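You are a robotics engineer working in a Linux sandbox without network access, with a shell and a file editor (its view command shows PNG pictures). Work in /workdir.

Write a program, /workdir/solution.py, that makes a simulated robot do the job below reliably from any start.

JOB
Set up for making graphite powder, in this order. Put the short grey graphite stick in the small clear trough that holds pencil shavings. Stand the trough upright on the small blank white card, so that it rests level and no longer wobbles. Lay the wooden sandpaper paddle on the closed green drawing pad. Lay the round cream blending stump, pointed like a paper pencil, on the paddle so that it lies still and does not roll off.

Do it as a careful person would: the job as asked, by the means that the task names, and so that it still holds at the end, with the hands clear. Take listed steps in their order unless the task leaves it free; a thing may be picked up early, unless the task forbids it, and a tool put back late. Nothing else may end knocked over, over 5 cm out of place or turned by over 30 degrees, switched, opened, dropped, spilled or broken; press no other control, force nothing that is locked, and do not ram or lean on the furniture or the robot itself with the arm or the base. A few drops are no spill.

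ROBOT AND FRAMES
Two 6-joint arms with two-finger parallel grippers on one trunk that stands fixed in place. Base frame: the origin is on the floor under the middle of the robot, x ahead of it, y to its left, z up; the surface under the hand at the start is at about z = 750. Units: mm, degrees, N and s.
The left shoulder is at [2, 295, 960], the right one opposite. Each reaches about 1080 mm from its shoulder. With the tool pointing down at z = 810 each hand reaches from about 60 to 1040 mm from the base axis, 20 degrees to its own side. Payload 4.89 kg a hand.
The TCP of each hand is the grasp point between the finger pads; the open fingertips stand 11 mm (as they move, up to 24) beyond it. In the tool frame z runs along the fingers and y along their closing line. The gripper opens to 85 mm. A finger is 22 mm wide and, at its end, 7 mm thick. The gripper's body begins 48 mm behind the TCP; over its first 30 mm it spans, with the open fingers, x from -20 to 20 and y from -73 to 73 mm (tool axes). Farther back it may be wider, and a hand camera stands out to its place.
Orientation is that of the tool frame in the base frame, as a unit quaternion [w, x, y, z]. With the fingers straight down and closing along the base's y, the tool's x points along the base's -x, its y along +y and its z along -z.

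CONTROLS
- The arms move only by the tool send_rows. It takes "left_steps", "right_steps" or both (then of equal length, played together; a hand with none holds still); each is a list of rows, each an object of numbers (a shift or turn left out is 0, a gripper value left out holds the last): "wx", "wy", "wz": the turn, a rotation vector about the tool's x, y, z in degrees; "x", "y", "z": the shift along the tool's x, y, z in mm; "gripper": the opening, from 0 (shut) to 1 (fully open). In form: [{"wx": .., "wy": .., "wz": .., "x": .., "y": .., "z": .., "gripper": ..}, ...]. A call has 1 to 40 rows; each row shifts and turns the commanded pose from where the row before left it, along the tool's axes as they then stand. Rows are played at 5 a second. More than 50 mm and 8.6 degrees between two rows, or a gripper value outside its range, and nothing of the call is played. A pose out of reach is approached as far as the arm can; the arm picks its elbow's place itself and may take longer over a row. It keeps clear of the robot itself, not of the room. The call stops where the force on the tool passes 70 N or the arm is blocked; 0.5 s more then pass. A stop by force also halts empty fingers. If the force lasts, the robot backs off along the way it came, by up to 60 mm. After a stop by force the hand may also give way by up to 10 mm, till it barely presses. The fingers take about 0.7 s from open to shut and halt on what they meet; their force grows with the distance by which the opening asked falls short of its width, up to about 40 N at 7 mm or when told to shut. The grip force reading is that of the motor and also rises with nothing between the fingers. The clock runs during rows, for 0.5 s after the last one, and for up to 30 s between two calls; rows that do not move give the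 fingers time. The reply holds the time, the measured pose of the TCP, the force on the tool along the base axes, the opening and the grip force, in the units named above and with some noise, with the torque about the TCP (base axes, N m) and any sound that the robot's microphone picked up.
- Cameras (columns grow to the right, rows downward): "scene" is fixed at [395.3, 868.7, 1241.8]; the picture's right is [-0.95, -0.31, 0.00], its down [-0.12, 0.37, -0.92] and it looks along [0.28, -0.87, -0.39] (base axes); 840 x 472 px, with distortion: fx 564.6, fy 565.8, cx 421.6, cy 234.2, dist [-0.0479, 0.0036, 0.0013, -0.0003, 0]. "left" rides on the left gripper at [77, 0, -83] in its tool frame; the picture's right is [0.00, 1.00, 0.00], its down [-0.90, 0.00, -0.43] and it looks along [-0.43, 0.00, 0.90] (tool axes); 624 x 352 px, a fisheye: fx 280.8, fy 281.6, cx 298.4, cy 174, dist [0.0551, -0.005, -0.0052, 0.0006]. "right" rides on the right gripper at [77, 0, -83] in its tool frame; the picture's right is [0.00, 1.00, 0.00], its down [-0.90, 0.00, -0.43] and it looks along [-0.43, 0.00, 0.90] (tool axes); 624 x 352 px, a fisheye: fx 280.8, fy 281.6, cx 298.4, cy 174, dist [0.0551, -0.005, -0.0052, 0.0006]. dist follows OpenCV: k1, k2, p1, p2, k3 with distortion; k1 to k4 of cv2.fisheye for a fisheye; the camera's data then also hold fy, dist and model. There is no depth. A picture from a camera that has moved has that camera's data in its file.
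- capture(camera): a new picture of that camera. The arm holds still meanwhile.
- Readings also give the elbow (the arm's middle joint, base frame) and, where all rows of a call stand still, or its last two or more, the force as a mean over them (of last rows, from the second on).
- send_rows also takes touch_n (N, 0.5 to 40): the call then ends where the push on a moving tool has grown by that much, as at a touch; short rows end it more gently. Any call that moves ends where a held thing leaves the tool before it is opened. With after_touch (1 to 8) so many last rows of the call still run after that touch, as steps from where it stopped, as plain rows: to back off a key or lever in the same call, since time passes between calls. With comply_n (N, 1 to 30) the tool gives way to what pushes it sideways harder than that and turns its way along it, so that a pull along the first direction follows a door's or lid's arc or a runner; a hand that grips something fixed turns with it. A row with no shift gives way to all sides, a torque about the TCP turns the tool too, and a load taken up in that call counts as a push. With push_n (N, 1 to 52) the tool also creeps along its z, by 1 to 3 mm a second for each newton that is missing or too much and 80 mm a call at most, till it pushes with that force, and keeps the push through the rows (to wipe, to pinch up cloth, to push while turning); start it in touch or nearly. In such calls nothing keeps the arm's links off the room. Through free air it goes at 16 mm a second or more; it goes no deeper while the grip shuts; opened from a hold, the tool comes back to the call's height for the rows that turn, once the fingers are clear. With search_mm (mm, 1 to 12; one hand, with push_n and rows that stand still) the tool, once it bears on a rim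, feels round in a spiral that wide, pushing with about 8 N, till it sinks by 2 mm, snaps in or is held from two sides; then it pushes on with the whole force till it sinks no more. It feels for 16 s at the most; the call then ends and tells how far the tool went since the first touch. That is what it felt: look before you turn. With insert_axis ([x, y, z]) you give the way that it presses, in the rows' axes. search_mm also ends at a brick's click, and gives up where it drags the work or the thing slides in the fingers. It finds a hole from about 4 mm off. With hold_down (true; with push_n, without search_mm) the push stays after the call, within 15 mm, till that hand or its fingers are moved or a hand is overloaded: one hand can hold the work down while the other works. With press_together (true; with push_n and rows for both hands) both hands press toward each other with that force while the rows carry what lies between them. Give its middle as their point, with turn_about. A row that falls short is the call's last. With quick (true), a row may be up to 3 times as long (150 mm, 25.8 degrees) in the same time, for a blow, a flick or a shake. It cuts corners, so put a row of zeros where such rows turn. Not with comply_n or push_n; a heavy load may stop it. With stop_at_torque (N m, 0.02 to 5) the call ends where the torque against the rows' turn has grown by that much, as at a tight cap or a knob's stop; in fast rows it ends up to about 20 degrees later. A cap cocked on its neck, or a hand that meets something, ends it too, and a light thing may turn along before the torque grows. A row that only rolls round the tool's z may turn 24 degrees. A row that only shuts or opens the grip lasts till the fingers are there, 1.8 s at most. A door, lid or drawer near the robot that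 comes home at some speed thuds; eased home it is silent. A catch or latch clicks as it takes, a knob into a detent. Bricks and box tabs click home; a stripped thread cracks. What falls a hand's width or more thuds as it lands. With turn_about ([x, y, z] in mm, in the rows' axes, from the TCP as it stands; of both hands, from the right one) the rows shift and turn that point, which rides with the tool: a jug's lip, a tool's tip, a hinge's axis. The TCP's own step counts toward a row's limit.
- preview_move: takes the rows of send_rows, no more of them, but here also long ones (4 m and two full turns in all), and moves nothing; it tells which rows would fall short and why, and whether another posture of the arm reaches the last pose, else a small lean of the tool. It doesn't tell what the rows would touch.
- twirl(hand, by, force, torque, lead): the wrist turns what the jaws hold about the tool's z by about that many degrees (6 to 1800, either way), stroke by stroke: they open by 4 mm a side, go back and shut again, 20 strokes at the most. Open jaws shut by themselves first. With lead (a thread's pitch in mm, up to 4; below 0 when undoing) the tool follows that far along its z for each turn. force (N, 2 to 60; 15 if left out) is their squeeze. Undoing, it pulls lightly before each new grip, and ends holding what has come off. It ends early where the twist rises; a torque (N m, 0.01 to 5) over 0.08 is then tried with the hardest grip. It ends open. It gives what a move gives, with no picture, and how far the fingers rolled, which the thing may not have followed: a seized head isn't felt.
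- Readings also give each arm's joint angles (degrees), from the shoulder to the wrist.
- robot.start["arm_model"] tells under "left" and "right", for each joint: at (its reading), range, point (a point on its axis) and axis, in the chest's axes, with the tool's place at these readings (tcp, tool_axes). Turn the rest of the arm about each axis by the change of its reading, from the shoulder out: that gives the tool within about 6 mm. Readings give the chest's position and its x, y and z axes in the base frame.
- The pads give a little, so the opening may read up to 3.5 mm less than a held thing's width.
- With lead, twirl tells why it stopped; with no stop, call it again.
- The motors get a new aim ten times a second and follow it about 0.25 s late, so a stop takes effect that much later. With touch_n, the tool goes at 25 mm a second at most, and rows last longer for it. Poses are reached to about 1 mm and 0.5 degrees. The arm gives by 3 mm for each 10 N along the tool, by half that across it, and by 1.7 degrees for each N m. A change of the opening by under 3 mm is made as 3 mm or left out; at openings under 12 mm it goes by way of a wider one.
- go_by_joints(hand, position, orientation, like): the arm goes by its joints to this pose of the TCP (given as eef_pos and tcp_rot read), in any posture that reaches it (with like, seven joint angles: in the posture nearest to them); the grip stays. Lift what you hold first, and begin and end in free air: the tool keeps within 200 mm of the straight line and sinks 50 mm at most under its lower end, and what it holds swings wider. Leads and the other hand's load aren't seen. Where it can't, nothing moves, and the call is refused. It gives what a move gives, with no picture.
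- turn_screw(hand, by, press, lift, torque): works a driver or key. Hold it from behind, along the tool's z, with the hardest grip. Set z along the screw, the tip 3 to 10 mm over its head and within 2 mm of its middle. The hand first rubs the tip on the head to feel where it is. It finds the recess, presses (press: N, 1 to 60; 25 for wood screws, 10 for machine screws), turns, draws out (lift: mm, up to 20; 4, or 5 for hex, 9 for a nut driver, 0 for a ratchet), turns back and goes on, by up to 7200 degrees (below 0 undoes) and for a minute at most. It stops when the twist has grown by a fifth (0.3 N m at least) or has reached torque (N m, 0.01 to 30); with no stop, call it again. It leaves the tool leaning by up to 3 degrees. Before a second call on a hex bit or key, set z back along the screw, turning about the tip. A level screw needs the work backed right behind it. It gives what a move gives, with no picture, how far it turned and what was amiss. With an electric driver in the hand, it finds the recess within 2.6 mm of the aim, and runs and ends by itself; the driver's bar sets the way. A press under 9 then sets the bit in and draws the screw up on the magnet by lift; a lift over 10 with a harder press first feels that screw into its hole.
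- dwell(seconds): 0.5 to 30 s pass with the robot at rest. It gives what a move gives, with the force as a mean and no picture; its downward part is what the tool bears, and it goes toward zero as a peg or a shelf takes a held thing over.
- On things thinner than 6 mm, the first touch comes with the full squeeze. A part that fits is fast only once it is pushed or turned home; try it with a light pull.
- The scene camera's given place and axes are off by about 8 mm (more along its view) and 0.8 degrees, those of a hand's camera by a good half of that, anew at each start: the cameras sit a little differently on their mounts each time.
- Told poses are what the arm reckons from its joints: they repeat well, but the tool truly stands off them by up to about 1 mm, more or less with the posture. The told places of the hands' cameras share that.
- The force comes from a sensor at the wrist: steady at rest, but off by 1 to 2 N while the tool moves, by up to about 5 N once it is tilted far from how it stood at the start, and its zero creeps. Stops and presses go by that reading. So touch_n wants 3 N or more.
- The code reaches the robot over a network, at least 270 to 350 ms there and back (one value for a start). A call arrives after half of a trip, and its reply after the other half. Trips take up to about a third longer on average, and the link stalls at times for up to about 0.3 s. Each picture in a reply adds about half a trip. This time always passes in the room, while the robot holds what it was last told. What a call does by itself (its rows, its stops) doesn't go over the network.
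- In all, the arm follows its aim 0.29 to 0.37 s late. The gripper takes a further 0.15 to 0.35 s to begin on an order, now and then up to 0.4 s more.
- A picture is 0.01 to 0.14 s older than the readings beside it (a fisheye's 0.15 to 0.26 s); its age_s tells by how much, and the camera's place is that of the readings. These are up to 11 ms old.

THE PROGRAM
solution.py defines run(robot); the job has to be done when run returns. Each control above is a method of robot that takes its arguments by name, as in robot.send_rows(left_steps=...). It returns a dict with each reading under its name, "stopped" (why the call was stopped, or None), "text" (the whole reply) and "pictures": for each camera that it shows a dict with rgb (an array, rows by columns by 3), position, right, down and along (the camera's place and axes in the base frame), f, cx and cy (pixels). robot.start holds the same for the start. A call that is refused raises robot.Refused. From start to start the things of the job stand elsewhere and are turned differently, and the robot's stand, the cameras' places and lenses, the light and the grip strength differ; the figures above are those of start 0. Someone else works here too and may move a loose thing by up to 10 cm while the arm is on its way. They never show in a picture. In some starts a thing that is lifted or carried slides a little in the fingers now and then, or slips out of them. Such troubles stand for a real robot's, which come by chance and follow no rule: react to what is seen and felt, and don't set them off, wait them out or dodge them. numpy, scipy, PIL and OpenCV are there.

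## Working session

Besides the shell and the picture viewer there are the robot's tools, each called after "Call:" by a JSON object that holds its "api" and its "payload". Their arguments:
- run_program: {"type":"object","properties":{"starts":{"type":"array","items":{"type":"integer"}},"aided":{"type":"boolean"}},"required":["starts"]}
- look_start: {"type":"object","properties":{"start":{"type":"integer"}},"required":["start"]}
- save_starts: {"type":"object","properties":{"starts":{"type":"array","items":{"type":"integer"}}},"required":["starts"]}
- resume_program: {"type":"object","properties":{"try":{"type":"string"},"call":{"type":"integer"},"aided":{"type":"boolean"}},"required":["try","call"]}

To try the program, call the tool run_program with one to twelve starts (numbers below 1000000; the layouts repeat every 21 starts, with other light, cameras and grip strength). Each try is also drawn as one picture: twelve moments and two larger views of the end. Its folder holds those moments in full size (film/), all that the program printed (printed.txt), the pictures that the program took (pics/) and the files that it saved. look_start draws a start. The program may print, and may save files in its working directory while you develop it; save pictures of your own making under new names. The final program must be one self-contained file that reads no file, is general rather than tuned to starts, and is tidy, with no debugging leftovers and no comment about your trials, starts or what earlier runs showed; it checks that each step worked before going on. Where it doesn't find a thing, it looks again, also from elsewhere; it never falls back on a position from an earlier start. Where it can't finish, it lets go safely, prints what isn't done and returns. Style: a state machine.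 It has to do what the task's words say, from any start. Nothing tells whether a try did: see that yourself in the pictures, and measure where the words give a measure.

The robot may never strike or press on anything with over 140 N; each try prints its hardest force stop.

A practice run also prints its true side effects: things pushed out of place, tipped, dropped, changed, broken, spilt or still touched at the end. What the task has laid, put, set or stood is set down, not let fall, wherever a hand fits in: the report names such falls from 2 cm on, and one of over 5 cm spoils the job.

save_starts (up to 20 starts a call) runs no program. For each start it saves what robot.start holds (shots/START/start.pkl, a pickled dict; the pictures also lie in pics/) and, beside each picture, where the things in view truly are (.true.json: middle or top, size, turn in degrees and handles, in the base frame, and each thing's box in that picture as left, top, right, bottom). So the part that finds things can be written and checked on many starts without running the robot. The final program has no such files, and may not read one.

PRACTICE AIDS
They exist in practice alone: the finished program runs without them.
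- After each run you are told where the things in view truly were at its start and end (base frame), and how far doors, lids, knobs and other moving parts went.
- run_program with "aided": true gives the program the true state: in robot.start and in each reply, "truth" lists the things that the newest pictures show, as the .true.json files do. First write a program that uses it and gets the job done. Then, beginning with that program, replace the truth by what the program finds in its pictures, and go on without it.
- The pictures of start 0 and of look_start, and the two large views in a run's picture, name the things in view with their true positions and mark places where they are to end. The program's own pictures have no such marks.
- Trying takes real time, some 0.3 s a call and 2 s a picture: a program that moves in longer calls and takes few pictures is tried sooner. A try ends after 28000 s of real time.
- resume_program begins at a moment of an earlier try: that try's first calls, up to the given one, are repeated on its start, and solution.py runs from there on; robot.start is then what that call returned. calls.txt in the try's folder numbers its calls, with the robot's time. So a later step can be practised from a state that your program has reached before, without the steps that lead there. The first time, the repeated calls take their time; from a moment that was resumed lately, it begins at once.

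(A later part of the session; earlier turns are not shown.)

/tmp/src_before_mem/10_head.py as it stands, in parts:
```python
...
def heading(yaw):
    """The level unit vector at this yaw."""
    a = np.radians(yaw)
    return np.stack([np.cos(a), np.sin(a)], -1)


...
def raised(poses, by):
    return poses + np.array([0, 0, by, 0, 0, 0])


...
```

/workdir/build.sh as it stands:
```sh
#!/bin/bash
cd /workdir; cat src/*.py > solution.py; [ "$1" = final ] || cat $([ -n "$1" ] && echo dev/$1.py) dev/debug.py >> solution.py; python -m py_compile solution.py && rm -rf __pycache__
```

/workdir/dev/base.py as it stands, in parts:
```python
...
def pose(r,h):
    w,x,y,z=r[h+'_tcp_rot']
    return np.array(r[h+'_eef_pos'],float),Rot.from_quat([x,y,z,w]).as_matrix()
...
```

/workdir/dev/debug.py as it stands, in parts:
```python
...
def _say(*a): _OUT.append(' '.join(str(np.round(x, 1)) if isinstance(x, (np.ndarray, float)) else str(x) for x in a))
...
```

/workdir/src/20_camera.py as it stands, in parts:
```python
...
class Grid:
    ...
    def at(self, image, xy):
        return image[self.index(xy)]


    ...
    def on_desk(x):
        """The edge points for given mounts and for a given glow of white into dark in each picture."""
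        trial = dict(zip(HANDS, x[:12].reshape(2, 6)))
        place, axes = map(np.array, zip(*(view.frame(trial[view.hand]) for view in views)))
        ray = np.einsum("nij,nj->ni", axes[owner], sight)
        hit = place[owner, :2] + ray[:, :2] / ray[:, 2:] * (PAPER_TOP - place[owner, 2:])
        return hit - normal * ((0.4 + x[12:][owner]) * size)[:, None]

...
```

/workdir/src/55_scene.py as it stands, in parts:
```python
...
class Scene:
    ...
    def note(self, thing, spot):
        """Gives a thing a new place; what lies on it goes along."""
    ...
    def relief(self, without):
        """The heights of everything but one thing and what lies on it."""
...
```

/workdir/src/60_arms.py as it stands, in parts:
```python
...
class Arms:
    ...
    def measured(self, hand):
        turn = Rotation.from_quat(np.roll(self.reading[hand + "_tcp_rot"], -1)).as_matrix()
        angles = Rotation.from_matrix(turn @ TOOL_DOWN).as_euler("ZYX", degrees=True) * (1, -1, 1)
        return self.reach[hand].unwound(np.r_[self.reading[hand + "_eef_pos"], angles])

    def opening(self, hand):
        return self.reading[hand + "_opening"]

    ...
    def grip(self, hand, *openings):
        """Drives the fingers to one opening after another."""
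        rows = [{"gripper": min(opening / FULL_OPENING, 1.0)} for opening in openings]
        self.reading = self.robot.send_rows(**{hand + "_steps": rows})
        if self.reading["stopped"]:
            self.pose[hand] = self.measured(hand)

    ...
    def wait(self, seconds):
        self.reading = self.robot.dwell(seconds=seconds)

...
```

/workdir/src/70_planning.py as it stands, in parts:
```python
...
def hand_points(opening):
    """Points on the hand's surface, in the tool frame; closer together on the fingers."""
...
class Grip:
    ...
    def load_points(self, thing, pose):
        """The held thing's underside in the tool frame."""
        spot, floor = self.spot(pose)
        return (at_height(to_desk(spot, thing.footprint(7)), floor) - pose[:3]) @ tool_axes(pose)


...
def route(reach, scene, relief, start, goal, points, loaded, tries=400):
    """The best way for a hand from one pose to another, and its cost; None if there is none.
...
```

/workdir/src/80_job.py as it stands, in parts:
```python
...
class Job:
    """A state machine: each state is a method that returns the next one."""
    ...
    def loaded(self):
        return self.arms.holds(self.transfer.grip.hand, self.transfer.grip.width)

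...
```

Call:
{"api": "run_program", "payload": {"starts": [57,58,59,60,61,62,63,64], "aided": true}}

```text
start 57: the program ran to its end; ended at 320 s after 131 calls; force stops 0; side effects: none; picture: runs/032_start57/film.png
truly, at the start (base frame, mm): graphite stick middle [543.0, -606.0, 753.0], turned -82.0 degrees; shavings tray middle [543.0, -275.0, 769.0], turned -14.0 degrees; small mount board middle [487.0, -124.0, 751.0], turned -169.0 degrees; sandpaper lead pointer middle [826.0, -310.0, 754.0], turned -169.0 degrees; drawing pad middle [479.0, 101.0, 755.0], turned -113.0 degrees; blending stump middle [792.0, 528.0, 755.0], turned -150.0 degrees; drawing pencil middle [798.0, 4.0, 753.0], turned -1.0 degrees; drawing pencil middle [803.0, -4.0, 753.0], turned -1.0 degrees; drawing pencil middle [805.0, -11.0, 753.0], turned -1.0 degrees; drawing pencil middle [807.0, 120.0, 754.0], turned 71.0 degrees; block eraser middle [750.0, -125.0, 756.0], turned 10.0 degrees; sketch sheet middle [825.0, 158.0, 750.0], its own corners [[676.0, 263.0, 750.0], [677.0, 53.0, 750.0], [974.0, 53.0, 750.0], [973.0, 263.0, 750.0]], 100% lying open; blue artificial flower bunch middle [897.0, 8.0, 784.0], turned -90.0 degrees; yellow artificial flower bunch middle [894.0, 20.0, 782.0], turned -90.0 degrees
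truly, at the end (base frame, mm): graphite stick middle [493.0, -122.0, 760.0], turned -92.0 degrees; shavings tray middle [483.0, -127.0, 771.0], turned -64.0 degrees; small mount board middle [487.0, -124.0, 751.0], turned -169.0 degrees; sandpaper lead pointer middle [473.0, 104.0, 764.0], turned -172.0 degrees; drawing pad middle [479.0, 101.0, 755.0], turned -113.0 degrees; blending stump middle [443.0, 100.0, 774.0], turned -172.0 degrees; sharpener crank middle [625.0, -676.0, 830.0], turned to 90.0 degrees (shut 0.0, open 360.0)
truly, parts that move: lamp arm turns from 0 (shut) to -70 (open) degrees: -0 at the start, -0 to -0 on the way, -0 at the end; lamp switch turns from -9 (shut) to 9 (open) degrees: 9 at the start, 9 to 9 on the way, 9 at the end; sharpener crank turns from 0 (shut) to 360 (open) degrees: 90 at the start, 90 to 90 on the way, 90 at the end; lamp head turns from 0 (shut) to 45 (open) degrees: -0 at the start, -0 to -0 on the way, -0 at the end; eraser button slides from 0 (shut) to 2 (open) mm: -0 at the start, -0 to -0 on the way, -0 at the end; eraser nib turns from 0 (shut) to 360 (open) degrees: -0 at the start, -0 to -0 on the way, -0 at the end; spray button slides from 0 (shut) to 6 (open) mm: -0 at the start, -0 to -0 on the way, -0 at the end
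Done: stick in the trough, trough on the card, paddle on the pad, stump on the paddle.
states 48 {'choose_step': 6, 'plan': 5, 'approach': 5, 'grasp': 5, 'lift': 5, 'recover': 1, 'search_near': 1} pics 34

start 58: the program ran to its end; ended at 307 s after 119 calls; force stops 0; side effects: none; picture: runs/032_start58/film.png
truly, at the start (base frame, mm): graphite stick middle [526.0, -435.0, 753.0], turned -138.0 degrees; shavings tray middle [585.0, -353.0, 769.0], turned -13.0 degrees; small mount board middle [645.0, -32.0, 751.0], turned -163.0 degrees; sandpaper lead pointer middle [771.0, -288.0, 754.0], turned -150.0 degrees; drawing pad middle [695.0, 180.0, 755.0], turned -3.0 degrees; blending stump middle [736.0, 414.0, 755.0], turned 67.0 degrees; sharpener crank middle [725.0, -676.0, 830.0], turned to 90.0 degrees (shut 0.0, open 360.0); shading study middle [930.0, -445.0, 751.0], turned -2.0 degrees
truly, at the end (base frame, mm): graphite stick middle [650.0, -28.0, 760.0], turned 153.0 degrees; shavings tray middle [642.0, -34.0, 771.0], turned -58.0 degrees; small mount board middle [645.0, -32.0, 751.0], turned -163.0 degrees; sandpaper lead pointer middle [695.0, 173.0, 764.0], turned -123.0 degrees; drawing pad middle [695.0, 180.0, 755.0], turned -3.0 degrees; blending stump middle [681.0, 149.0, 774.0], turned 57.0 degrees; sharpener crank middle [725.0, -676.0, 830.0], turned to 90.0 degrees (shut 0.0, open 360.0)
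truly, parts that move: sharpener crank turns from 0 (shut) to 360 (open) degrees: 90 at the start, 90 to 90 on the way, 90 at the end; left desk drawer slides from 0 (shut) to 330 (open) mm: 0 at the start, 0 to 0 on the way, 0 at the end; eraser button slides from 0 (shut) to 2 (open) mm: -0 at the start, -0 to -0 on the way, -0 at the end; eraser nib turns from 0 (shut) to 360 (open) degrees: -0 at the start, -0 to -0 on the way, -0 at the end; right desk drawer slides from 0 (shut) to 330 (open) mm: 0 at the start, 0 to 0 on the way, 0 at the end
Done: stick in the trough, trough on the card, paddle on the pad, stump on the paddle.
states 41 {} pics 33

start 59: the program ran to its end; ended at 289 s after 120 calls; force stops 0; side effects: none; picture: runs/032_start59/film.png
truly, at the start (base frame, mm): graphite stick middle [724.0, -216.0, 753.0], turned 113.0 degrees; shavings tray middle [696.0, -415.0, 769.0], turned -18.0 degrees; small mount board middle [575.0, -263.0, 751.0], turned 136.0 degrees; sandpaper lead pointer middle [935.0, -330.0, 754.0], turned -5.0 degrees; drawing pad middle [535.0, 256.0, 755.0], turned 77.0 degrees; blending stump middle [774.0, 390.0, 755.0], turned 8.0 degrees; drawing pencil middle [848.0, 4.0, 753.0], turned -1.0 degrees; sharpener crank middle [675.0, -677.0, 830.0], turned to 90.0 degrees (shut 0.0, open 360.0); drawing pencil middle [853.0, -4.0, 753.0], turned -1.0 degrees; block eraser middle [800.0, -125.0, 756.0], turned 10.0 degrees; drawing pencil middle [855.0, -12.0, 753.0], turned -1.0 degrees; drawing pencil middle [857.0, 120.0, 754.0], turned 71.0 degrees
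truly, at the end (base frame, mm): graphite stick middle [570.0, -259.0, 760.0], turned 179.0 degrees; shavings tray middle [577.0, -267.0, 771.0], turned 31.0 degrees; small mount board middle [575.0, -263.0, 751.0], turned 136.0 degrees; sandpaper lead pointer middle [542.0, 255.0, 764.0], turned -42.0 degrees; drawing pad middle [535.0, 256.0, 755.0], turned 77.0 degrees; blending stump middle [566.0, 233.0, 774.0], turned -43.0 degrees; sharpener crank middle [675.0, -677.0, 830.0], turned to 90.0 degrees (shut 0.0, open 360.0)
truly, parts that move: sharpener crank turns from 0 (shut) to 360 (open) degrees: 90 at the start, 90 to 90 on the way, 90 at the end; left desk drawer slides from 0 (shut) to 330 (open) mm: 0 at the start, 0 to 0 on the way, 0 at the end; right desk drawer slides from 0 (shut) to 330 (open) mm: 0 at the start, 0 to 0 on the way, 0 at the end; lamp switch turns from -9 (shut) to 9 (open) degrees: 9 at the start, 9 to 9 on the way, 9 at the end; lamp arm turns from 0 (shut) to -70 (open) degrees: -0 at the start, -0 to -0 on the way, -0 at the end; lamp head turns from 0 (shut) to 45 (open) degrees: -0 at the start, -0 to -0 on the way, -0 at the end; eraser button slides from 0 (shut) to 2 (open) mm: -0 at the start, -0 to -0 on the way, -0 at the end; eraser nib turns from 0 (shut) to 360 (open) degrees: -0 at the start, -0 to -0 on the way, -0 at the end
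Done: stick in the trough, trough on the card, paddle on the pad, stump on the paddle.
states 41 {} pics 33

start 60: the program ran to its end; ended at 274 s after 114 calls; force stops 0; side effects: none; picture: runs/032_start60/film.png
truly, at the start (base frame, mm): graphite stick middle [530.0, -541.0, 753.0], turned 84.0 degrees; shavings tray middle [611.0, -34.0, 769.0], turned -49.0 degrees; small mount board middle [480.0, 11.0, 751.0], turned -100.0 degrees; sandpaper lead pointer middle [605.0, -259.0, 754.0], turned 91.0 degrees; drawing pad middle [508.0, 289.0, 755.0], turned -134.0 degrees; blending stump middle [727.0, 390.0, 755.0], turned -6.0 degrees; shading study middle [830.0, -395.0, 751.0], turned -2.0 degrees; sharpener crank middle [625.0, -627.0, 830.0], turned to 90.0 degrees (shut 0.0, open 360.0); eraser button middle [804.0, -147.0, 769.0], slid to -0.0 (shut 0.0, open 2.0); battery eraser middle [784.0, -144.0, 759.0], turned -6.0 degrees; spray button middle [1050.0, -400.0, 887.0], slid to -0.0 (shut 0.0, open 6.0); block eraser middle [750.0, -75.0, 756.0], turned 10.0 degrees; drawing pencil middle [807.0, 170.0, 754.0], turned 71.0 degrees; drawing pencil middle [1050.0, -270.0, 836.0], turned -90.0 degrees; right desk drawer middle [600.0, -170.0, 654.0], slid to 0.0 (shut 0.0, open 330.0); drawing pencil middle [1050.0, -242.0, 845.0], turned -90.0 degrees
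truly, at the end (base frame, mm): graphite stick middle [483.0, 18.0, 760.0], turned 109.0 degrees; shavings tray middle [478.0, 9.0, 771.0], turned -25.0 degrees; small mount board middle [480.0, 11.0, 751.0], turned -100.0 degrees; sandpaper lead pointer middle [503.0, 294.0, 764.0], turned -15.0 degrees; drawing pad middle [508.0, 289.0, 755.0], turned -134.0 degrees; blending stump middle [535.0, 285.0, 774.0], turned -15.0 degrees; sharpener crank middle [625.0, -627.0, 830.0], turned to 90.0 degrees (shut 0.0, open 360.0); left desk drawer middle [600.0, 570.0, 654.0], slid to 0.0 (shut 0.0, open 330.0)
truly, parts that move: sharpener crank turns from 0 (shut) to 360 (open) degrees: 90 at the start, 90 to 90 on the way, 90 at the end; eraser button slides from 0 (shut) to 2 (open) mm: -0 at the start, -0 to -0 on the way, -0 at the end; spray button slides from 0 (shut) to 6 (open) mm: -0 at the start, -0 to -0 on the way, -0 at the end; right desk drawer slides from 0 (shut) to 330 (open) mm: 0 at the start, 0 to 0 on the way, 0 at the end; lamp switch turns from -9 (shut) to 9 (open) degrees: 9 at the start, 9 to 9 on the way, 9 at the end; left desk drawer slides from 0 (shut) to 330 (open) mm: 0 at the start, 0 to 0 on the way, 0 at the end; lamp head turns from 0 (shut) to 45 (open) degrees: -0 at the start, -0 to -0 on the way, -0 at the end; eraser nib turns from 0 (shut) to 360 (open) degrees: -0 at the start, -0 to -0 on the way, -0 at the end
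Done: stick in the trough, trough on the card, paddle on the pad, stump on the paddle.
states 41 {} pics 32

start 61: the program ran to its end; ended at 301 s after 118 calls; force stops 0; side effects: none; picture: runs/032_start61/film.png
truly, at the start (base frame, mm): graphite stick middle [468.0, -466.0, 753.0], turned -20.0 degrees; shavings tray middle [559.0, -175.0, 769.0], turned -78.0 degrees; small mount board middle [568.0, -24.0, 751.0], turned 28.0 degrees; sandpaper lead pointer middle [789.0, -270.0, 754.0], turned -21.0 degrees; drawing pad middle [566.0, 311.0, 755.0], turned 161.0 degrees; blending stump middle [875.0, 578.0, 755.0], turned -24.0 degrees; battery eraser middle [834.0, -144.0, 759.0], turned -6.0 degrees; sharpener crank middle [675.0, -627.0, 830.0], turned to 90.0 degrees (shut 0.0, open 360.0); block eraser middle [800.0, -75.0, 756.0], turned 10.0 degrees; right desk drawer middle [650.0, -170.0, 654.0], slid to 0.0 (shut 0.0, open 330.0); shading study middle [880.0, -395.0, 751.0], turned -2.0 degrees
truly, at the end (base frame, mm): graphite stick middle [574.0, -23.0, 760.0], turned -59.0 degrees; shavings tray middle [563.0, -25.0, 771.0], turned -76.0 degrees; small mount board middle [568.0, -24.0, 751.0], turned 28.0 degrees; sandpaper lead pointer middle [570.0, 317.0, 764.0], turned -80.0 degrees; drawing pad middle [566.0, 311.0, 755.0], turned 161.0 degrees; blending stump middle [573.0, 288.0, 774.0], turned -80.0 degrees; sharpener crank middle [675.0, -627.0, 830.0], turned to 90.0 degrees (shut 0.0, open 360.0)
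truly, parts that move: sharpener crank turns from 0 (shut) to 360 (open) degrees: 90 at the start, 90 to 90 on the way, 90 at the end; right desk drawer slides from 0 (shut) to 330 (open) mm: 0 at the start, 0 to 0 on the way, 0 at the end; left desk drawer slides from 0 (shut) to 330 (open) mm: 0 at the start, 0 to 0 on the way, 0 at the end; lamp switch turns from -9 (shut) to 9 (open) degrees: 9 at the start, 9 to 9 on the way, 9 at the end; lamp arm turns from 0 (shut) to -70 (open) degrees: -0 at the start, -0 to -0 on the way, -0 at the end; eraser button slides from 0 (shut) to 2 (open) mm: -0 at the start, -0 to -0 on the way, -0 at the end; eraser nib turns from 0 (shut) to 360 (open) degrees: -0 at the start, -0 to -0 on the way, -0 at the end; spray button slides from 0 (shut) to 6 (open) mm: -0 at the start, -0 to -0 on the way, -0 at the end
Done: stick in the trough, trough on the card, paddle on the pad, stump on the paddle.
states 41 {} pics 32

start 62: the program ran to its end; ended at 299 s after 119 calls; force stops 0; side effects: none; picture: runs/032_start62/film.png
truly, at the start (base frame, mm): graphite stick middle [641.0, -435.0, 753.0], turned 11.0 degrees; shavings tray middle [721.0, -260.0, 769.0], turned 28.0 degrees; small mount board middle [659.0, -19.0, 751.0], turned 164.0 degrees; sandpaper lead pointer middle [944.0, -312.0, 754.0], turned 2.0 degrees; drawing pad middle [619.0, 350.0, 755.0], turned -95.0 degrees; blending stump middle [900.0, 372.0, 755.0], turned 46.0 degrees; sharpener crank middle [725.0, -676.0, 830.0], turned to 90.0 degrees (shut 0.0, open 360.0)
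truly, at the end (base frame, mm): graphite stick middle [656.0, -18.0, 760.0], turned 86.0 degrees; shavings tray middle [664.0, -22.0, 771.0], turned 59.0 degrees; small mount board middle [659.0, -19.0, 751.0], turned 164.0 degrees; sandpaper lead pointer middle [612.0, 336.0, 764.0], turned 15.0 degrees; drawing pad middle [619.0, 350.0, 755.0], turned -95.0 degrees; blending stump middle [645.0, 345.0, 774.0], turned 15.0 degrees; sharpener crank middle [725.0, -676.0, 830.0], turned to 90.0 degrees (shut 0.0, open 360.0)
truly, parts that move: sharpener crank turns from 0 (shut) to 360 (open) degrees: 90 at the start, 90 to 90 on the way, 90 at the end; left desk drawer slides from 0 (shut) to 330 (open) mm: 0 at the start, 0 to 0 on the way, 0 at the end; eraser button slides from 0 (shut) to 2 (open) mm: -0 at the start, -0 to -0 on the way, -0 at the end; eraser nib turns from 0 (shut) to 360 (open) degrees: -0 at the start, -0 to -0 on the way, -0 at the end; right desk drawer slides from 0 (shut) to 330 (open) mm: 0 at the start, 0 to 0 on the way, 0 at the end; lamp switch turns from -9 (shut) to 9 (open) degrees: 9 at the start, 9 to 9 on the way, 9 at the end
Done: stick in the trough, trough on the card, paddle on the pad, stump on the paddle.
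states 41 {} pics 32

start 63: the program ran to its end; ended at 329 s after 132 calls; force stops 0; side effects: none; picture: runs/032_start63/film.png
truly, at the start (base frame, mm): graphite stick middle [629.0, -515.0, 753.0], turned 119.0 degrees; shavings tray middle [493.0, -411.0, 769.0], turned -23.0 degrees; small mount board middle [546.0, -117.0, 751.0], turned -19.0 degrees; sandpaper lead pointer middle [988.0, -219.0, 754.0], turned 52.0 degrees; drawing pad middle [597.0, 159.0, 755.0], turned -75.0 degrees; blending stump middle [920.0, 376.0, 755.0], turned 57.0 degrees; sharpener crank middle [675.0, -626.0, 830.0], turned to 90.0 degrees (shut 0.0, open 360.0); drawing pencil middle [848.0, 54.0, 753.0], turned -1.0 degrees; drawing pencil middle [857.0, 170.0, 754.0], turned 71.0 degrees; drawing pencil middle [853.0, 46.0, 753.0], turned -1.0 degrees
truly, at the end (base frame, mm): graphite stick middle [543.0, -113.0, 760.0], turned -158.0 degrees; shavings tray middle [550.0, -119.0, 771.0], turned 56.0 degrees; small mount board middle [546.0, -117.0, 751.0], turned -19.0 degrees; sandpaper lead pointer middle [591.0, 158.0, 764.0], turned 45.0 degrees; drawing pad middle [597.0, 159.0, 755.0], turned -75.0 degrees; blending stump middle [612.0, 182.0, 774.0], turned 45.0 degrees; sharpener crank middle [675.0, -626.0, 830.0], turned to 90.0 degrees (shut 0.0, open 360.0)
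truly, parts that move: sharpener crank turns from 0 (shut) to 360 (open) degrees: 90 at the start, 90 to 90 on the way, 90 at the end; lamp switch turns from -9 (shut) to 9 (open) degrees: 9 at the start, 9 to 9 on the way, 9 at the end; left desk drawer slides from 0 (shut) to 330 (open) mm: 0 at the start, 0 to 0 on the way, 0 at the end; right desk drawer slides from 0 (shut) to 330 (open) mm: 0 at the start, 0 to 0 on the way, 0 at the end; eraser button slides from 0 (shut) to 2 (open) mm: -0 at the start, -0 to -0 on the way, -0 at the end; eraser nib turns from 0 (shut) to 360 (open) degrees: -0 at the start, -0 to -0 on the way, -0 at the end; spray button slides from 0 (shut) to 6 (open) mm: -0 at the start, -0 to -0 on the way, -0 at the end
Done: stick in the trough, trough on the card, paddle on the pad, stump on the paddle.
states 43 {'plan': 5, 'inspect': 1} pics 37

start 64: the program ran to its end; ended at 357 s after 141 calls; force stops 0; side effects: none; picture: runs/032_start64/film.png
truly, at the start (base frame, mm): graphite stick middle [651.0, -456.0, 753.0], turned -109.0 degrees; shavings tray middle [531.0, -334.0, 769.0], turned 60.0 degrees; small mount board middle [592.0, -129.0, 751.0], turned 28.0 degrees; sandpaper lead pointer middle [970.0, -260.0, 754.0], turned -85.0 degrees; drawing pad middle [530.0, 376.0, 755.0], turned 148.0 degrees; blending stump middle [866.0, 532.0, 755.0], turned -161.0 degrees; drawing pencil middle [807.0, 120.0, 754.0], turned 71.0 degrees; drawing pencil middle [798.0, 4.0, 753.0], turned -1.0 degrees; drawing pencil middle [803.0, -4.0, 753.0], turned -1.0 degrees; drawing pencil middle [805.0, -12.0, 753.0], turned -1.0 degrees; sketch sheet middle [825.0, 158.0, 750.0], its own corners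 [[676.0, 262.0, 750.0], [677.0, 52.0, 750.0], [974.0, 53.0, 750.0], [973.0, 263.0, 750.0]], 100% lying open; block eraser middle [750.0, -125.0, 756.0], turned 10.0 degrees; sharpener crank middle [625.0, -677.0, 830.0], turned to 90.0 degrees (shut 0.0, open 360.0); yellow artificial flower bunch middle [894.0, 20.0, 782.0], turned -90.0 degrees; paper slip middle [872.0, 45.0, 750.0], its own corners [[900.0, 51.0, 750.0], [843.0, 50.0, 750.0], [843.0, 40.0, 750.0], [900.0, 40.0, 750.0]], 100% lying open; blue artificial flower bunch middle [897.0, 8.0, 784.0], turned -90.0 degrees
truly, at the end (base frame, mm): graphite stick middle [587.0, -132.0, 760.0], turned -48.0 degrees; shavings tray middle [598.0, -128.0, 771.0], turned 102.0 degrees; small mount board middle [592.0, -129.0, 751.0], turned 28.0 degrees; sandpaper lead pointer middle [534.0, 380.0, 764.0], turned -92.0 degrees; drawing pad middle [530.0, 376.0, 755.0], turned 148.0 degrees; blending stump middle [532.0, 347.0, 774.0], turned -92.0 degrees; sharpener crank middle [625.0, -677.0, 830.0], turned to 90.0 degrees (shut 0.0, open 360.0); sponge middle [650.0, 850.0, 766.0]
truly, parts that move: sharpener crank turns from 0 (shut) to 360 (open) degrees: 90 at the start, 90 to 90 on the way, 90 at the end; lamp arm turns from 0 (shut) to -70 (open) degrees: -0 at the start, -0 to -0 on the way, -0 at the end; lamp switch turns from -9 (shut) to 9 (open) degrees: 9 at the start, 9 to 9 on the way, 9 at the end; lamp head turns from 0 (shut) to 45 (open) degrees: -0 at the start, -0 to -0 on the way, -0 at the end; eraser button slides from 0 (shut) to 2 (open) mm: -0 at the start, -0 to -0 on the way, -0 at the end; eraser nib turns from 0 (shut) to 360 (open) degrees: -0 at the start, -0 to -0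 on the way, -0 at the end; spray button slides from 0 (shut) to 6 (open) mm: -0 at the start, -0 to -0 on the way, -0 at the end
Done: stick in the trough, trough on the card, paddle on the pad, stump on the paddle.
states 47 {'choose_step': 6, 'plan': 6, 'inspect': 1, 'draw_out': 1, 'search_near': 1} pics 37
```

```bash
cd /workdir && python dev/odd.py runs/032_start57 | head -20; cat > dev/fault.py <<'E'


# ---- development fault injection
import zlib as _z
_F = {}
_old_init, _old_travel, _old_carry = Job.__init__, Job.travel, Job.carry
def _init(self, robot):
    _old_init(self, robot)
    _F['rng'] = r = np.random.default_rng(_z.crc32(np.asarray(robot.start['pictures']['left']['rgb']).tobytes()) + SALT)
    _F['drop'] = {t: int(r.random() < P_DROP) for t in THINGS}; _F['shift'] = {t: int(r.random() < P_SHIFT) for t in THINGS}
def _travel(self, hand, goal, loaded=False):
    r = _F['rng']
    if loaded and _F['drop'][self.thing] and r.random() < 0.6:
        _F['drop'][self.thing] = 0
        start = self.arms.pose[hand]
        points = np.concatenate([hand_points(self.arms.opening(hand)), self.transfer.grip.load_points(self.thing, start)])
        way = route(self.arms.reach[hand], self.scene, self.scene.relief(self.thing), start, goal, points, True)
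        if way is not None:
            p = way[0][:r.integers(1, len(way[0]) + 1)]
            rows = self.arms.rows(hand, p, 25.0)[:39] or [{}]
            for row in rows[-3:]: row['gripper'] = min((self.transfer.grip.width + 7) / 85, 1)
            self.arms.reading = self.robot.send_rows(**{hand + '_steps': rows}); self.arms.pose[hand] = self.arms.measured(hand)
            self.arms.wait(0.5)
            _say('    FAULT drop', self.thing.name, self.arms.pose[hand]); print('FAULT drop', self.thing.name, self.arms.pose[hand].round())
            return False
    return _old_travel(self, hand, goal, loaded)
def _carry(self):
    r = _F['rng']
    if self.put_on is not None and _F['shift'][self.thing]:
        _F['shift'][self.thing] = 0
        for _ in range(30):
            d = r.uniform(12, 90) * heading(r.uniform(0, 360))
            put = self.transfer.put + np.r_[d, 0, 0, 0, 0]
            if self.scene.on_desk(put[:2] - (40, 0)) and self.scene.clutter.grid.at(self.scene.clutter.heights, put[:2]) == 0: break
        _old_travel(self, self.transfer.grip.hand, raised(self.transfer.put, self.transfer.rise), True)
        if self.loaded():
            self.scene.note(self.put_on, self.scene.spots[self.put_on] + np.r_[d, 0]); self.transfer = replace(self.transfer, put=put)
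            _say('    FAULT shift', self.put_on.name, d); print('FAULT shift', self.put_on.name, d.round())
    return _old_carry(self)
_carry.__name__ = 'carry'
Job.__init__, Job.travel, Job.carry = _init, _travel, _carry
SALT, P_DROP, P_SHIFT = 0, 1.0, 0.0
E
./build.sh fault
```

```text
== runs/032_start57
lift sandpaper paddle t 155.9 pic 23
 move right SHORT [ 812.6 -311.9 792.9 11.5 0. 0. ] top 792.9 err [-0.5 -1.1 1.3 -0.2 0.2 -0.4] the held thing left the t
recover sandpaper paddle t 157.6 pic 23
 grip right 39.6 dt 1.5 at [ 812.1 -313. 794.4] -> 39.5 0.0 err [ 0. 0. 0.2 -0. -0.1 0. ] F [-1.0, 0.6, -0.5] 
search_near sandpaper paddle t 164.4 pic 23
 see sandpaper paddle 1 s0.84 m0.16 v0.95 [ 827.4 -306.8 -167.6] err [-1.5 0.1 0.4]
review blending stump t 270.2 pic 30
 see white card 1 s0.79 m0.12 v0.76 [ 487.8 -123.3 11.1] err [-0.9 -0.6 0.1]
 see shavings trough 1 s0.66 m0.15 v0.89 [ 492.1 -121.3 27.1] err [0.6 1.1 1.1]
 see graphite stick 1 s0.90 m0.13 v1.00 [ 493.6 -121.4 -3.1] err [ 0.6 0.6 -1.1]
 see drawing pad 1 s0.73 m0.15 v0.75 [479.7 100.8 337.4] err [0.8 0.1 0.4]
 see sandpaper paddle 1 s0.67 m0.03 v0.62 [ 473.6 104.3 -172.5] err [-0.7 -0.2 -0.5]
 see blending stump 1 s0.79 m0.07 v1.00 [438.5 99.2 7.8] err [ 4.5 0.1 -0.2]
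watch blending stump t 302.1 pic 32
 see blending stump 1 s0.78 m0.06 v1.00 [438.5 99.2 7.8] err [ 4.5 0.1 -0.2]
 see blending stump 1 s0.78 m0.06 v1.00 [438.5 99.2 7.8] err [ 4.5 0.1 -0.2]
```

Call:
{"api": "run_program", "payload": {"starts": [65,66,67,68,69,70], "aided": true}}

```text
start 65: the program ran to its end; ended at 331 s after 132 calls; force stops 0; side effects: none; picture: runs/033_start65/film.png
truly, at the start (base frame, mm): graphite stick middle [485.0, -297.0, 753.0], turned -159.0 degrees; shavings tray middle [485.0, -398.0, 769.0], turned -47.0 degrees; small mount board middle [583.0, 80.0, 751.0], turned -87.0 degrees; sandpaper lead pointer middle [720.0, -372.0, 754.0], turned 112.0 degrees; drawing pad middle [519.0, 313.0, 755.0], turned 158.0 degrees; blending stump middle [999.0, 329.0, 755.0], turned 44.0 degrees; sharpener crank middle [675.0, -677.0, 830.0], turned to 90.0 degrees (shut 0.0, open 360.0); shading study middle [880.0, -445.0, 751.0], turned -2.0 degrees; battery eraser middle [833.0, -194.0, 759.0], turned -6.0 degrees; eraser button middle [854.0, -197.0, 769.0], slid to -0.0 (shut 0.0, open 2.0); eraser nib middle [895.0, -201.0, 759.0], turned to -0.0 degrees (shut 0.0, open 360.0); block eraser middle [800.0, -125.0, 756.0], turned 10.0 degrees
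truly, at the end (base frame, mm): graphite stick middle [583.0, 84.0, 760.0], turned -162.0 degrees; shavings tray middle [581.0, 74.0, 771.0], turned -12.0 degrees; small mount board middle [583.0, 80.0, 751.0], turned -87.0 degrees; sandpaper lead pointer middle [520.0, 321.0, 764.0], turned 38.0 degrees; drawing pad middle [519.0, 313.0, 755.0], turned 158.0 degrees; blending stump middle [543.0, 341.0, 774.0], turned 39.0 degrees; sharpener crank middle [675.0, -677.0, 830.0], turned to 90.0 degrees (shut 0.0, open 360.0)
truly, parts that move: sharpener crank turns from 0 (shut) to 360 (open) degrees: 90 at the start, 90 to 90 on the way, 90 at the end; eraser button slides from 0 (shut) to 2 (open) mm: -0 at the start, -0 to -0 on the way, -0 at the end; eraser nib turns from 0 (shut) to 360 (open) degrees: -0 at the start, -0 to -0 on the way, -0 at the end; lamp switch turns from -9 (shut) to 9 (open) degrees: 9 at the start, 9 to 9 on the way, 9 at the end; left desk drawer slides from 0 (shut) to 330 (open) mm: 0 at the start, 0 to 0 on the way, 0 at the end; right desk drawer slides from 0 (shut) to 330 (open) mm: 0 at the start, 0 to 0 on the way, 0 at the end
FAULT drop shavings trough [ 509. -354.  803. -135.   -0.    0.]
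Done: stick in the trough, trough on the card, paddle on the pad, stump on the paddle.
states 49 {'choose_step': 6, 'plan': 5, 'approach': 5, 'grasp': 5, 'lift': 5, 'aim': 5, 'recover': 1, 'search_near': 1} pics 34

start 66: the program ran to its end; ended at 552 s after 233 calls; force stops 0; side effects: none; picture: runs/033_start66/film.png
truly, at the start (base frame, mm): graphite stick middle [697.0, -519.0, 753.0], turned -74.0 degrees; shavings tray middle [520.0, -410.0, 769.0], turned -114.0 degrees; small mount board middle [545.0, -30.0, 751.0], turned -158.0 degrees; sandpaper lead pointer middle [788.0, -302.0, 754.0], turned 25.0 degrees; drawing pad middle [556.0, 185.0, 755.0], turned -17.0 degrees; blending stump middle [900.0, 365.0, 755.0], turned -86.0 degrees; sharpener crank middle [675.0, -677.0, 830.0], turned to 90.0 degrees (shut 0.0, open 360.0); drawing pencil middle [848.0, 4.0, 753.0], turned -1.0 degrees; drawing pencil middle [857.0, 120.0, 754.0], turned 71.0 degrees; drawing pencil middle [853.0, -4.0, 753.0], turned -1.0 degrees; drawing pencil middle [855.0, -12.0, 753.0], turned -1.0 degrees; block eraser middle [800.0, -125.0, 756.0], turned 10.0 degrees; sketch sheet middle [875.0, 158.0, 750.0], its own corners [[726.0, 262.0, 750.0], [727.0, 52.0, 750.0], [1024.0, 53.0, 750.0], [1023.0, 263.0, 750.0]], 100% lying open; shading study middle [880.0, -445.0, 751.0], turned -2.0 degrees
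truly, at the end (base frame, mm): graphite stick middle [550.0, -27.0, 760.0], turned -36.0 degrees; shavings tray middle [540.0, -31.0, 771.0], turned -83.0 degrees; small mount board middle [545.0, -30.0, 751.0], turned -158.0 degrees; sandpaper lead pointer middle [577.0, 162.0, 764.0], turned 44.0 degrees; drawing pad middle [556.0, 185.0, 755.0], turned -17.0 degrees; blending stump middle [600.0, 188.0, 774.0], turned -136.0 degrees; sharpener crank middle [675.0, -677.0, 830.0], turned to 90.0 degrees (shut 0.0, open 360.0)
truly, parts that move: sharpener crank turns from 0 (shut) to 360 (open) degrees: 90 at the start, 90 to 90 on the way, 90 at the end; lamp switch turns from -9 (shut) to 9 (open) degrees: 9 at the start, 9 to 9 on the way, 9 at the end; lamp arm turns from 0 (shut) to -70 (open) degrees: -0 at the start, -0 to -0 on the way, -0 at the end; left desk drawer slides from 0 (shut) to 330 (open) mm: 0 at the start, 0 to 0 on the way, 0 at the end; right desk drawer slides from 0 (shut) to 330 (open) mm: 0 at the start, 0 to 0 on the way, 0 at the end; lamp head turns from 0 (shut) to 45 (open) degrees: -0 at the start, -0 to -0 on the way, -0 at the end; eraser button slides from 0 (shut) to 2 (open) mm: -0 at the start, -0 to -0 on the way, -0 at the end; eraser nib turns from 0 (shut) to 360 (open) degrees: -0 at the start, -0 to -0 on the way, -0 at the end
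FAULT drop graphite stick [ 601. -156.  796.   25.   -0.    0.]
FAULT drop shavings trough [ 581. -131.  806.    7.    0.   -0.]
FAULT drop sandpaper paddle [565. 190. 803.  43.  -0.   0.]
FAULT drop blending stump [699. 136. 810.  46.   1.   0.]
Done: stick in the trough, trough on the card, paddle on the pad, stump on the paddle.
states 90 {'choose_step': 12, 'plan': 13, 'inspect': 1, 'approach': 12, 'grasp': 8, 'lift': 8, 'carry': 5, 'aim': 7, 'recover': 4, 'search_near': 8} pics 57

start 67: the program ran to its end; ended at 628 s after 226 calls; force stops 0; side effects: none; picture: runs/033_start67/film.png
truly, at the start (base frame, mm): graphite stick middle [351.0, -207.0, 753.0], turned -111.0 degrees; shavings tray middle [276.0, -37.0, 769.0], turned 86.0 degrees; small mount board middle [440.0, -69.0, 751.0], turned 49.0 degrees; sandpaper lead pointer middle [800.0, -149.0, 754.0], turned 79.0 degrees; drawing pad middle [409.0, 136.0, 755.0], turned -80.0 degrees; blending stump middle [906.0, 256.0, 755.0], turned 97.0 degrees; spray button middle [900.0, -400.0, 887.0], slid to -0.0 (shut 0.0, open 6.0); shading study middle [680.0, -395.0, 751.0], turned -2.0 degrees; sketch sheet middle [675.0, 208.0, 750.0], its own corners [[526.0, 312.0, 750.0], [527.0, 102.0, 750.0], [824.0, 103.0, 750.0], [823.0, 313.0, 750.0]], 100% lying open; drawing pencil middle [900.0, -270.0, 836.0], turned -90.0 degrees; drawing pencil middle [657.0, 170.0, 754.0], turned 71.0 degrees; drawing pencil middle [900.0, -242.0, 845.0], turned -90.0 degrees; fixative spray middle [900.0, -400.0, 813.0], turned -90.0 degrees; eraser button middle [654.0, -147.0, 769.0], slid to -0.0 (shut 0.0, open 2.0); eraser nib middle [695.0, -151.0, 759.0], turned to -0.0 degrees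 (shut 0.0, open 360.0); drawing pencil middle [900.0, -186.0, 839.0], turned -90.0 degrees
truly, at the end (base frame, mm): graphite stick middle [441.0, -73.0, 759.0], turned -58.0 degrees; shavings tray middle [445.0, -68.0, 771.0], turned 124.0 degrees; small mount board middle [440.0, -69.0, 751.0], turned 49.0 degrees; sandpaper lead pointer middle [401.0, 134.0, 764.0], turned 40.0 degrees; drawing pad middle [409.0, 136.0, 755.0], turned -80.0 degrees; blending stump middle [427.0, 157.0, 774.0], turned 40.0 degrees; sharpener crank middle [475.0, -627.0, 830.0], turned to 90.0 degrees (shut 0.0, open 360.0); sponge middle [500.0, 900.0, 766.0]; blending brush middle [680.0, 500.0, 754.0], turned 0.0 degrees; ruler middle [670.0, 760.0, 751.0], turned -2.0 degrees
truly, parts that move: spray button slides from 0 (shut) to 6 (open) mm: -0 at the start, -0 to -0 on the way, -0 at the end; eraser button slides from 0 (shut) to 2 (open) mm: -0 at the start, -0 to -0 on the way, -0 at the end; eraser nib turns from 0 (shut) to 360 (open) degrees: -0 at the start, -0 to -0 on the way, -0 at the end; lamp arm turns from 0 (shut) to -70 (open) degrees: -0 at the start, -0 to -0 on the way, -0 at the end; lamp switch turns from -9 (shut) to 9 (open) degrees: 9 at the start, 9 to 9 on the way, 9 at the end; right desk drawer slides from 0 (shut) to 330 (open) mm: 0 at the start, 0 to 0 on the way, 0 at the end; sharpener crank turns from 0 (shut) to 360 (open) degrees: 90 at the start, 90 to 90 on the way, 90 at the end; left desk drawer slides from 0 (shut) to 330 (open) mm: 0 at the start, 0 to 0 on the way, 0 at the end
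FAULT drop graphite stick [266. -18. 826. 178.   0.  -0.]
FAULT drop shavings trough [ 265.  -37.  803. -183.    0.   -0.]
FAULT drop sandpaper paddle [ 348. -102.  813.  -52.   -0.   -0.]
FAULT drop blending stump [756. 309. 796.  89.   0.  -0.]
Done: stick in the trough, trough on the card, paddle on the pad, stump on the paddle.
states 87 {'choose_step': 11, 'plan': 12, 'approach': 10, 'grasp': 9, 'lift': 8, 'aim': 8, 'carry': 5, 'recover': 4, 'search_near': 6, 'inspect': 1, 'draw_out': 1} pics 49

start 68: the program ran to its end; ended at 445 s after 176 calls; force stops 0; side effects: none; picture: runs/033_start68/film.png
truly, at the start (base frame, mm): graphite stick middle [608.0, -322.0, 753.0], turned 136.0 degrees; shavings tray middle [419.0, -196.0, 769.0], turned -15.0 degrees; small mount board middle [490.0, -40.0, 751.0], turned 28.0 degrees; sandpaper lead pointer middle [679.0, -413.0, 754.0], turned -80.0 degrees; drawing pad middle [543.0, 235.0, 755.0], turned -66.0 degrees; blending stump middle [723.0, 508.0, 755.0], turned -19.0 degrees; sharpener crank middle [625.0, -676.0, 830.0], turned to 90.0 degrees (shut 0.0, open 360.0); shading study middle [830.0, -445.0, 751.0], turned -2.0 degrees; battery eraser middle [784.0, -194.0, 759.0], turned -6.0 degrees; eraser button middle [804.0, -196.0, 769.0], slid to -0.0 (shut 0.0, open 2.0); drawing pencil middle [807.0, 120.0, 754.0], turned 71.0 degrees; drawing pencil middle [798.0, 4.0, 753.0], turned -1.0 degrees; eraser nib middle [845.0, -201.0, 759.0], turned to -0.0 degrees (shut 0.0, open 360.0); drawing pencil middle [803.0, -4.0, 753.0], turned -1.0 degrees; block eraser middle [750.0, -125.0, 756.0], turned 10.0 degrees; drawing pencil middle [805.0, -11.0, 753.0], turned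 -1.0 degrees
truly, at the end (base frame, mm): graphite stick middle [496.0, -37.0, 760.0], turned 104.0 degrees; shavings tray middle [487.0, -44.0, 771.0], turned -47.0 degrees; small mount board middle [490.0, -40.0, 751.0], turned 28.0 degrees; sandpaper lead pointer middle [539.0, 233.0, 764.0], turned -5.0 degrees; drawing pad middle [543.0, 235.0, 755.0], turned -66.0 degrees; blending stump middle [571.0, 230.0, 774.0], turned -6.0 degrees; sharpener crank middle [625.0, -676.0, 830.0], turned to 90.0 degrees (shut 0.0, open 360.0); sponge middle [650.0, 850.0, 766.0]
truly, parts that move: sharpener crank turns from 0 (shut) to 360 (open) degrees: 90 at the start, 90 to 90 on the way, 90 at the end; eraser button slides from 0 (shut) to 2 (open) mm: -0 at the start, -0 to -0 on the way, -0 at the end; eraser nib turns from 0 (shut) to 360 (open) degrees: -0 at the start, -0 to -0 on the way, -0 at the end; lamp arm turns from 0 (shut) to -70 (open) degrees: -0 at the start, -0 to -0 on the way, -0 at the end; lamp switch turns from -9 (shut) to 9 (open) degrees: 9 at the start, 9 to 9 on the way, 9 at the end; lamp head turns from 0 (shut) to 45 (open) degrees: -0 at the start, -0 to -0 on the way, -0 at the end; spray button slides from 0 (shut) to 6 (open) mm: -0 at the start, -0 to -0 on the way, -0 at the end
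FAULT drop graphite stick [ 609. -322.  794.   46.   -0.   -0.]
FAULT drop shavings trough [ 474. -158.  803.   64.   -0.   -0.]
FAULT drop sandpaper paddle [568. 172. 803.  -0.   0.  -0.]
Done: stick in the trough, trough on the card, paddle on the pad, stump on the paddle.
states 72 {'choose_step': 10, 'plan': 9, 'approach': 9, 'grasp': 7, 'lift': 7, 'aim': 7, 'recover': 3, 'search_near': 3, 'carry': 5} pics 42

start 69: the program ran to its end; ended at 453 s after 185 calls; force stops 0; side effects: none; picture: runs/033_start69/film.png
truly, at the start (base frame, mm): graphite stick middle [496.0, -302.0, 753.0], turned -90.0 degrees; shavings tray middle [427.0, -122.0, 769.0], turned 91.0 degrees; small mount board middle [592.0, 60.0, 751.0], turned -59.0 degrees; sandpaper lead pointer middle [685.0, -232.0, 754.0], turned 84.0 degrees; drawing pad middle [465.0, 317.0, 755.0], turned 161.0 degrees; blending stump middle [696.0, 378.0, 755.0], turned -15.0 degrees; drawing pencil middle [807.0, 170.0, 754.0], turned 71.0 degrees; sketch sheet middle [825.0, 208.0, 750.0], its own corners [[676.0, 312.0, 750.0], [677.0, 102.0, 750.0], [974.0, 103.0, 750.0], [973.0, 313.0, 750.0]], 100% lying open; drawing pencil middle [798.0, 54.0, 753.0], turned -1.0 degrees; drawing pencil middle [803.0, 46.0, 753.0], turned -1.0 degrees; drawing pencil middle [805.0, 38.0, 753.0], turned -1.0 degrees; yellow artificial flower bunch middle [894.0, 70.0, 782.0], turned -90.0 degrees; paper slip middle [872.0, 95.0, 750.0], its own corners [[900.0, 101.0, 750.0], [843.0, 100.0, 750.0], [843.0, 90.0, 750.0], [900.0, 90.0, 750.0]], 100% lying open; blue artificial flower bunch middle [897.0, 58.0, 784.0], turned -90.0 degrees; red artificial flower bunch middle [911.0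, 76.0, 783.0], turned -90.0 degrees; pink artificial flower bunch middle [921.0, 65.0, 784.0], turned -90.0 degrees
truly, at the end (base frame, mm): graphite stick middle [588.0, 64.0, 760.0], turned -134.0 degrees; shavings tray middle [597.0, 56.0, 771.0], turned 46.0 degrees; small mount board middle [592.0, 60.0, 751.0], turned -59.0 degrees; sandpaper lead pointer middle [467.0, 324.0, 764.0], turned 42.0 degrees; drawing pad middle [465.0, 317.0, 755.0], turned 161.0 degrees; blending stump middle [490.0, 344.0, 774.0], turned 43.0 degrees; sharpener crank middle [625.0, -627.0, 830.0], turned to 90.0 degrees (shut 0.0, open 360.0)
truly, parts that move: lamp switch turns from -9 (shut) to 9 (open) degrees: 9 at the start, 9 to 9 on the way, 9 at the end; sharpener crank turns from 0 (shut) to 360 (open) degrees: 90 at the start, 90 to 90 on the way, 90 at the end; spray button slides from 0 (shut) to 6 (open) mm: -0 at the start, -0 to -0 on the way, -0 at the end; eraser button slides from 0 (shut) to 2 (open) mm: -0 at the start, -0 to -0 on the way, -0 at the end; eraser nib turns from 0 (shut) to 360 (open) degrees: -0 at the start, -0 to -0 on the way, -0 at the end; right desk drawer slides from 0 (shut) to 330 (open) mm: 0 at the start, 0 to 0 on the way, 0 at the end; left desk drawer slides from 0 (shut) to 330 (open) mm: 0 at the start, 0 to 0 on the way, 0 at the end
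FAULT drop graphite stick [ 491. -234.  794.   21.    0.    0.]
FAULT drop shavings trough [469. -97. 803. 166.   0.  -0.]
FAULT drop sandpaper paddle [ 647. -171.  794.   90.   -0.   -0.]
FAULT drop blending stump [546. 302. 814.  42.  -0.  -0.]
Done: stick in the trough, trough on the card, paddle on the pad, stump on the paddle.
states 74 {'choose_step': 9, 'plan': 8, 'approach': 8, 'grasp': 8, 'lift': 8, 'aim': 8, 'recover': 4, 'search_near': 4, 'carry': 5} pics 41

start 70: the program ran to its end; ended at 409 s after 184 calls; force stops 0; side effects: none; picture: runs/033_start70/film.png
truly, at the start (base frame, mm): graphite stick middle [484.0, -456.0, 753.0], turned 25.0 degrees; shavings tray middle [588.0, -326.0, 769.0], turned -77.0 degrees; small mount board middle [522.0, -167.0, 751.0], turned 135.0 degrees; sandpaper lead pointer middle [747.0, -338.0, 754.0], turned -178.0 degrees; drawing pad middle [520.0, 297.0, 755.0], turned -177.0 degrees; blending stump middle [841.0, 339.0, 755.0], turned 176.0 degrees; sharpener crank middle [625.0, -676.0, 830.0], turned to 90.0 degrees (shut 0.0, open 360.0); battery eraser middle [784.0, -194.0, 759.0], turned -6.0 degrees; shading study middle [830.0, -445.0, 751.0], turned -2.0 degrees; drawing pencil middle [798.0, 4.0, 753.0], turned -1.0 degrees; drawing pencil middle [803.0, -4.0, 753.0], turned -1.0 degrees; drawing pencil middle [807.0, 120.0, 754.0], turned 71.0 degrees; drawing pencil middle [805.0, -11.0, 753.0], turned -1.0 degrees; right desk drawer middle [600.0, -220.0, 654.0], slid to 0.0 (shut 0.0, open 330.0); block eraser middle [750.0, -125.0, 756.0], turned 10.0 degrees; sketch sheet middle [825.0, 158.0, 750.0], its own corners [[676.0, 263.0, 750.0], [677.0, 53.0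, 750.0], [974.0, 53.0, 750.0], [973.0, 263.0, 750.0]], 100% lying open
truly, at the end (base frame, mm): graphite stick middle [527.0, -170.0, 760.0], turned 48.0 degrees; shavings tray middle [519.0, -164.0, 771.0], turned -120.0 degrees; small mount board middle [522.0, -167.0, 751.0], turned 135.0 degrees; sandpaper lead pointer middle [522.0, 305.0, 764.0], turned -117.0 degrees; drawing pad middle [520.0, 297.0, 755.0], turned -177.0 degrees; blending stump middle [506.0, 277.0, 774.0], turned -117.0 degrees; sharpener crank middle [625.0, -676.0, 830.0], turned to 90.0 degrees (shut 0.0, open 360.0)
truly, parts that move: sharpener crank turns from 0 (shut) to 360 (open) degrees: 90 at the start, 90 to 90 on the way, 90 at the end; right desk drawer slides from 0 (shut) to 330 (open) mm: 0 at the start, 0 to 0 on the way, 0 at the end; lamp switch turns from -9 (shut) to 9 (open) degrees: 9 at the start, 9 to 9 on the way, 9 at the end; lamp head turns from 0 (shut) to 45 (open) degrees: -0 at the start, -0 to -0 on the way, -0 at the end; eraser button slides from 0 (shut) to 2 (open) mm: -0 at the start, -0 to -0 on the way, -0 at the end; eraser nib turns from 0 (shut) to 360 (open) degrees: -0 at the start, -0 to -0 on the way, -0 at the end; spray button slides from 0 (shut) to 6 (open) mm: -0 at the start, -0 to -0 on the way, -0 at the end
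FAULT drop graphite stick [ 535. -444.  793.  -41.    0.   -0.]
FAULT drop shavings trough [ 530. -291.  803.  -14.    0.   -0.]
FAULT drop sandpaper paddle [ 602. -377.  793.   38.   -0.    0.]
FAULT drop blending stump [629. 242. 814.  60.  -0.  -0.]
Done: stick in the trough, trough on the card, paddle on the pad, stump on the paddle.
states 73 {'choose_step': 9, 'plan': 8, 'approach': 8, 'grasp': 8, 'lift': 8, 'aim': 8, 'recover': 4, 'search_near': 4} pics 41
```

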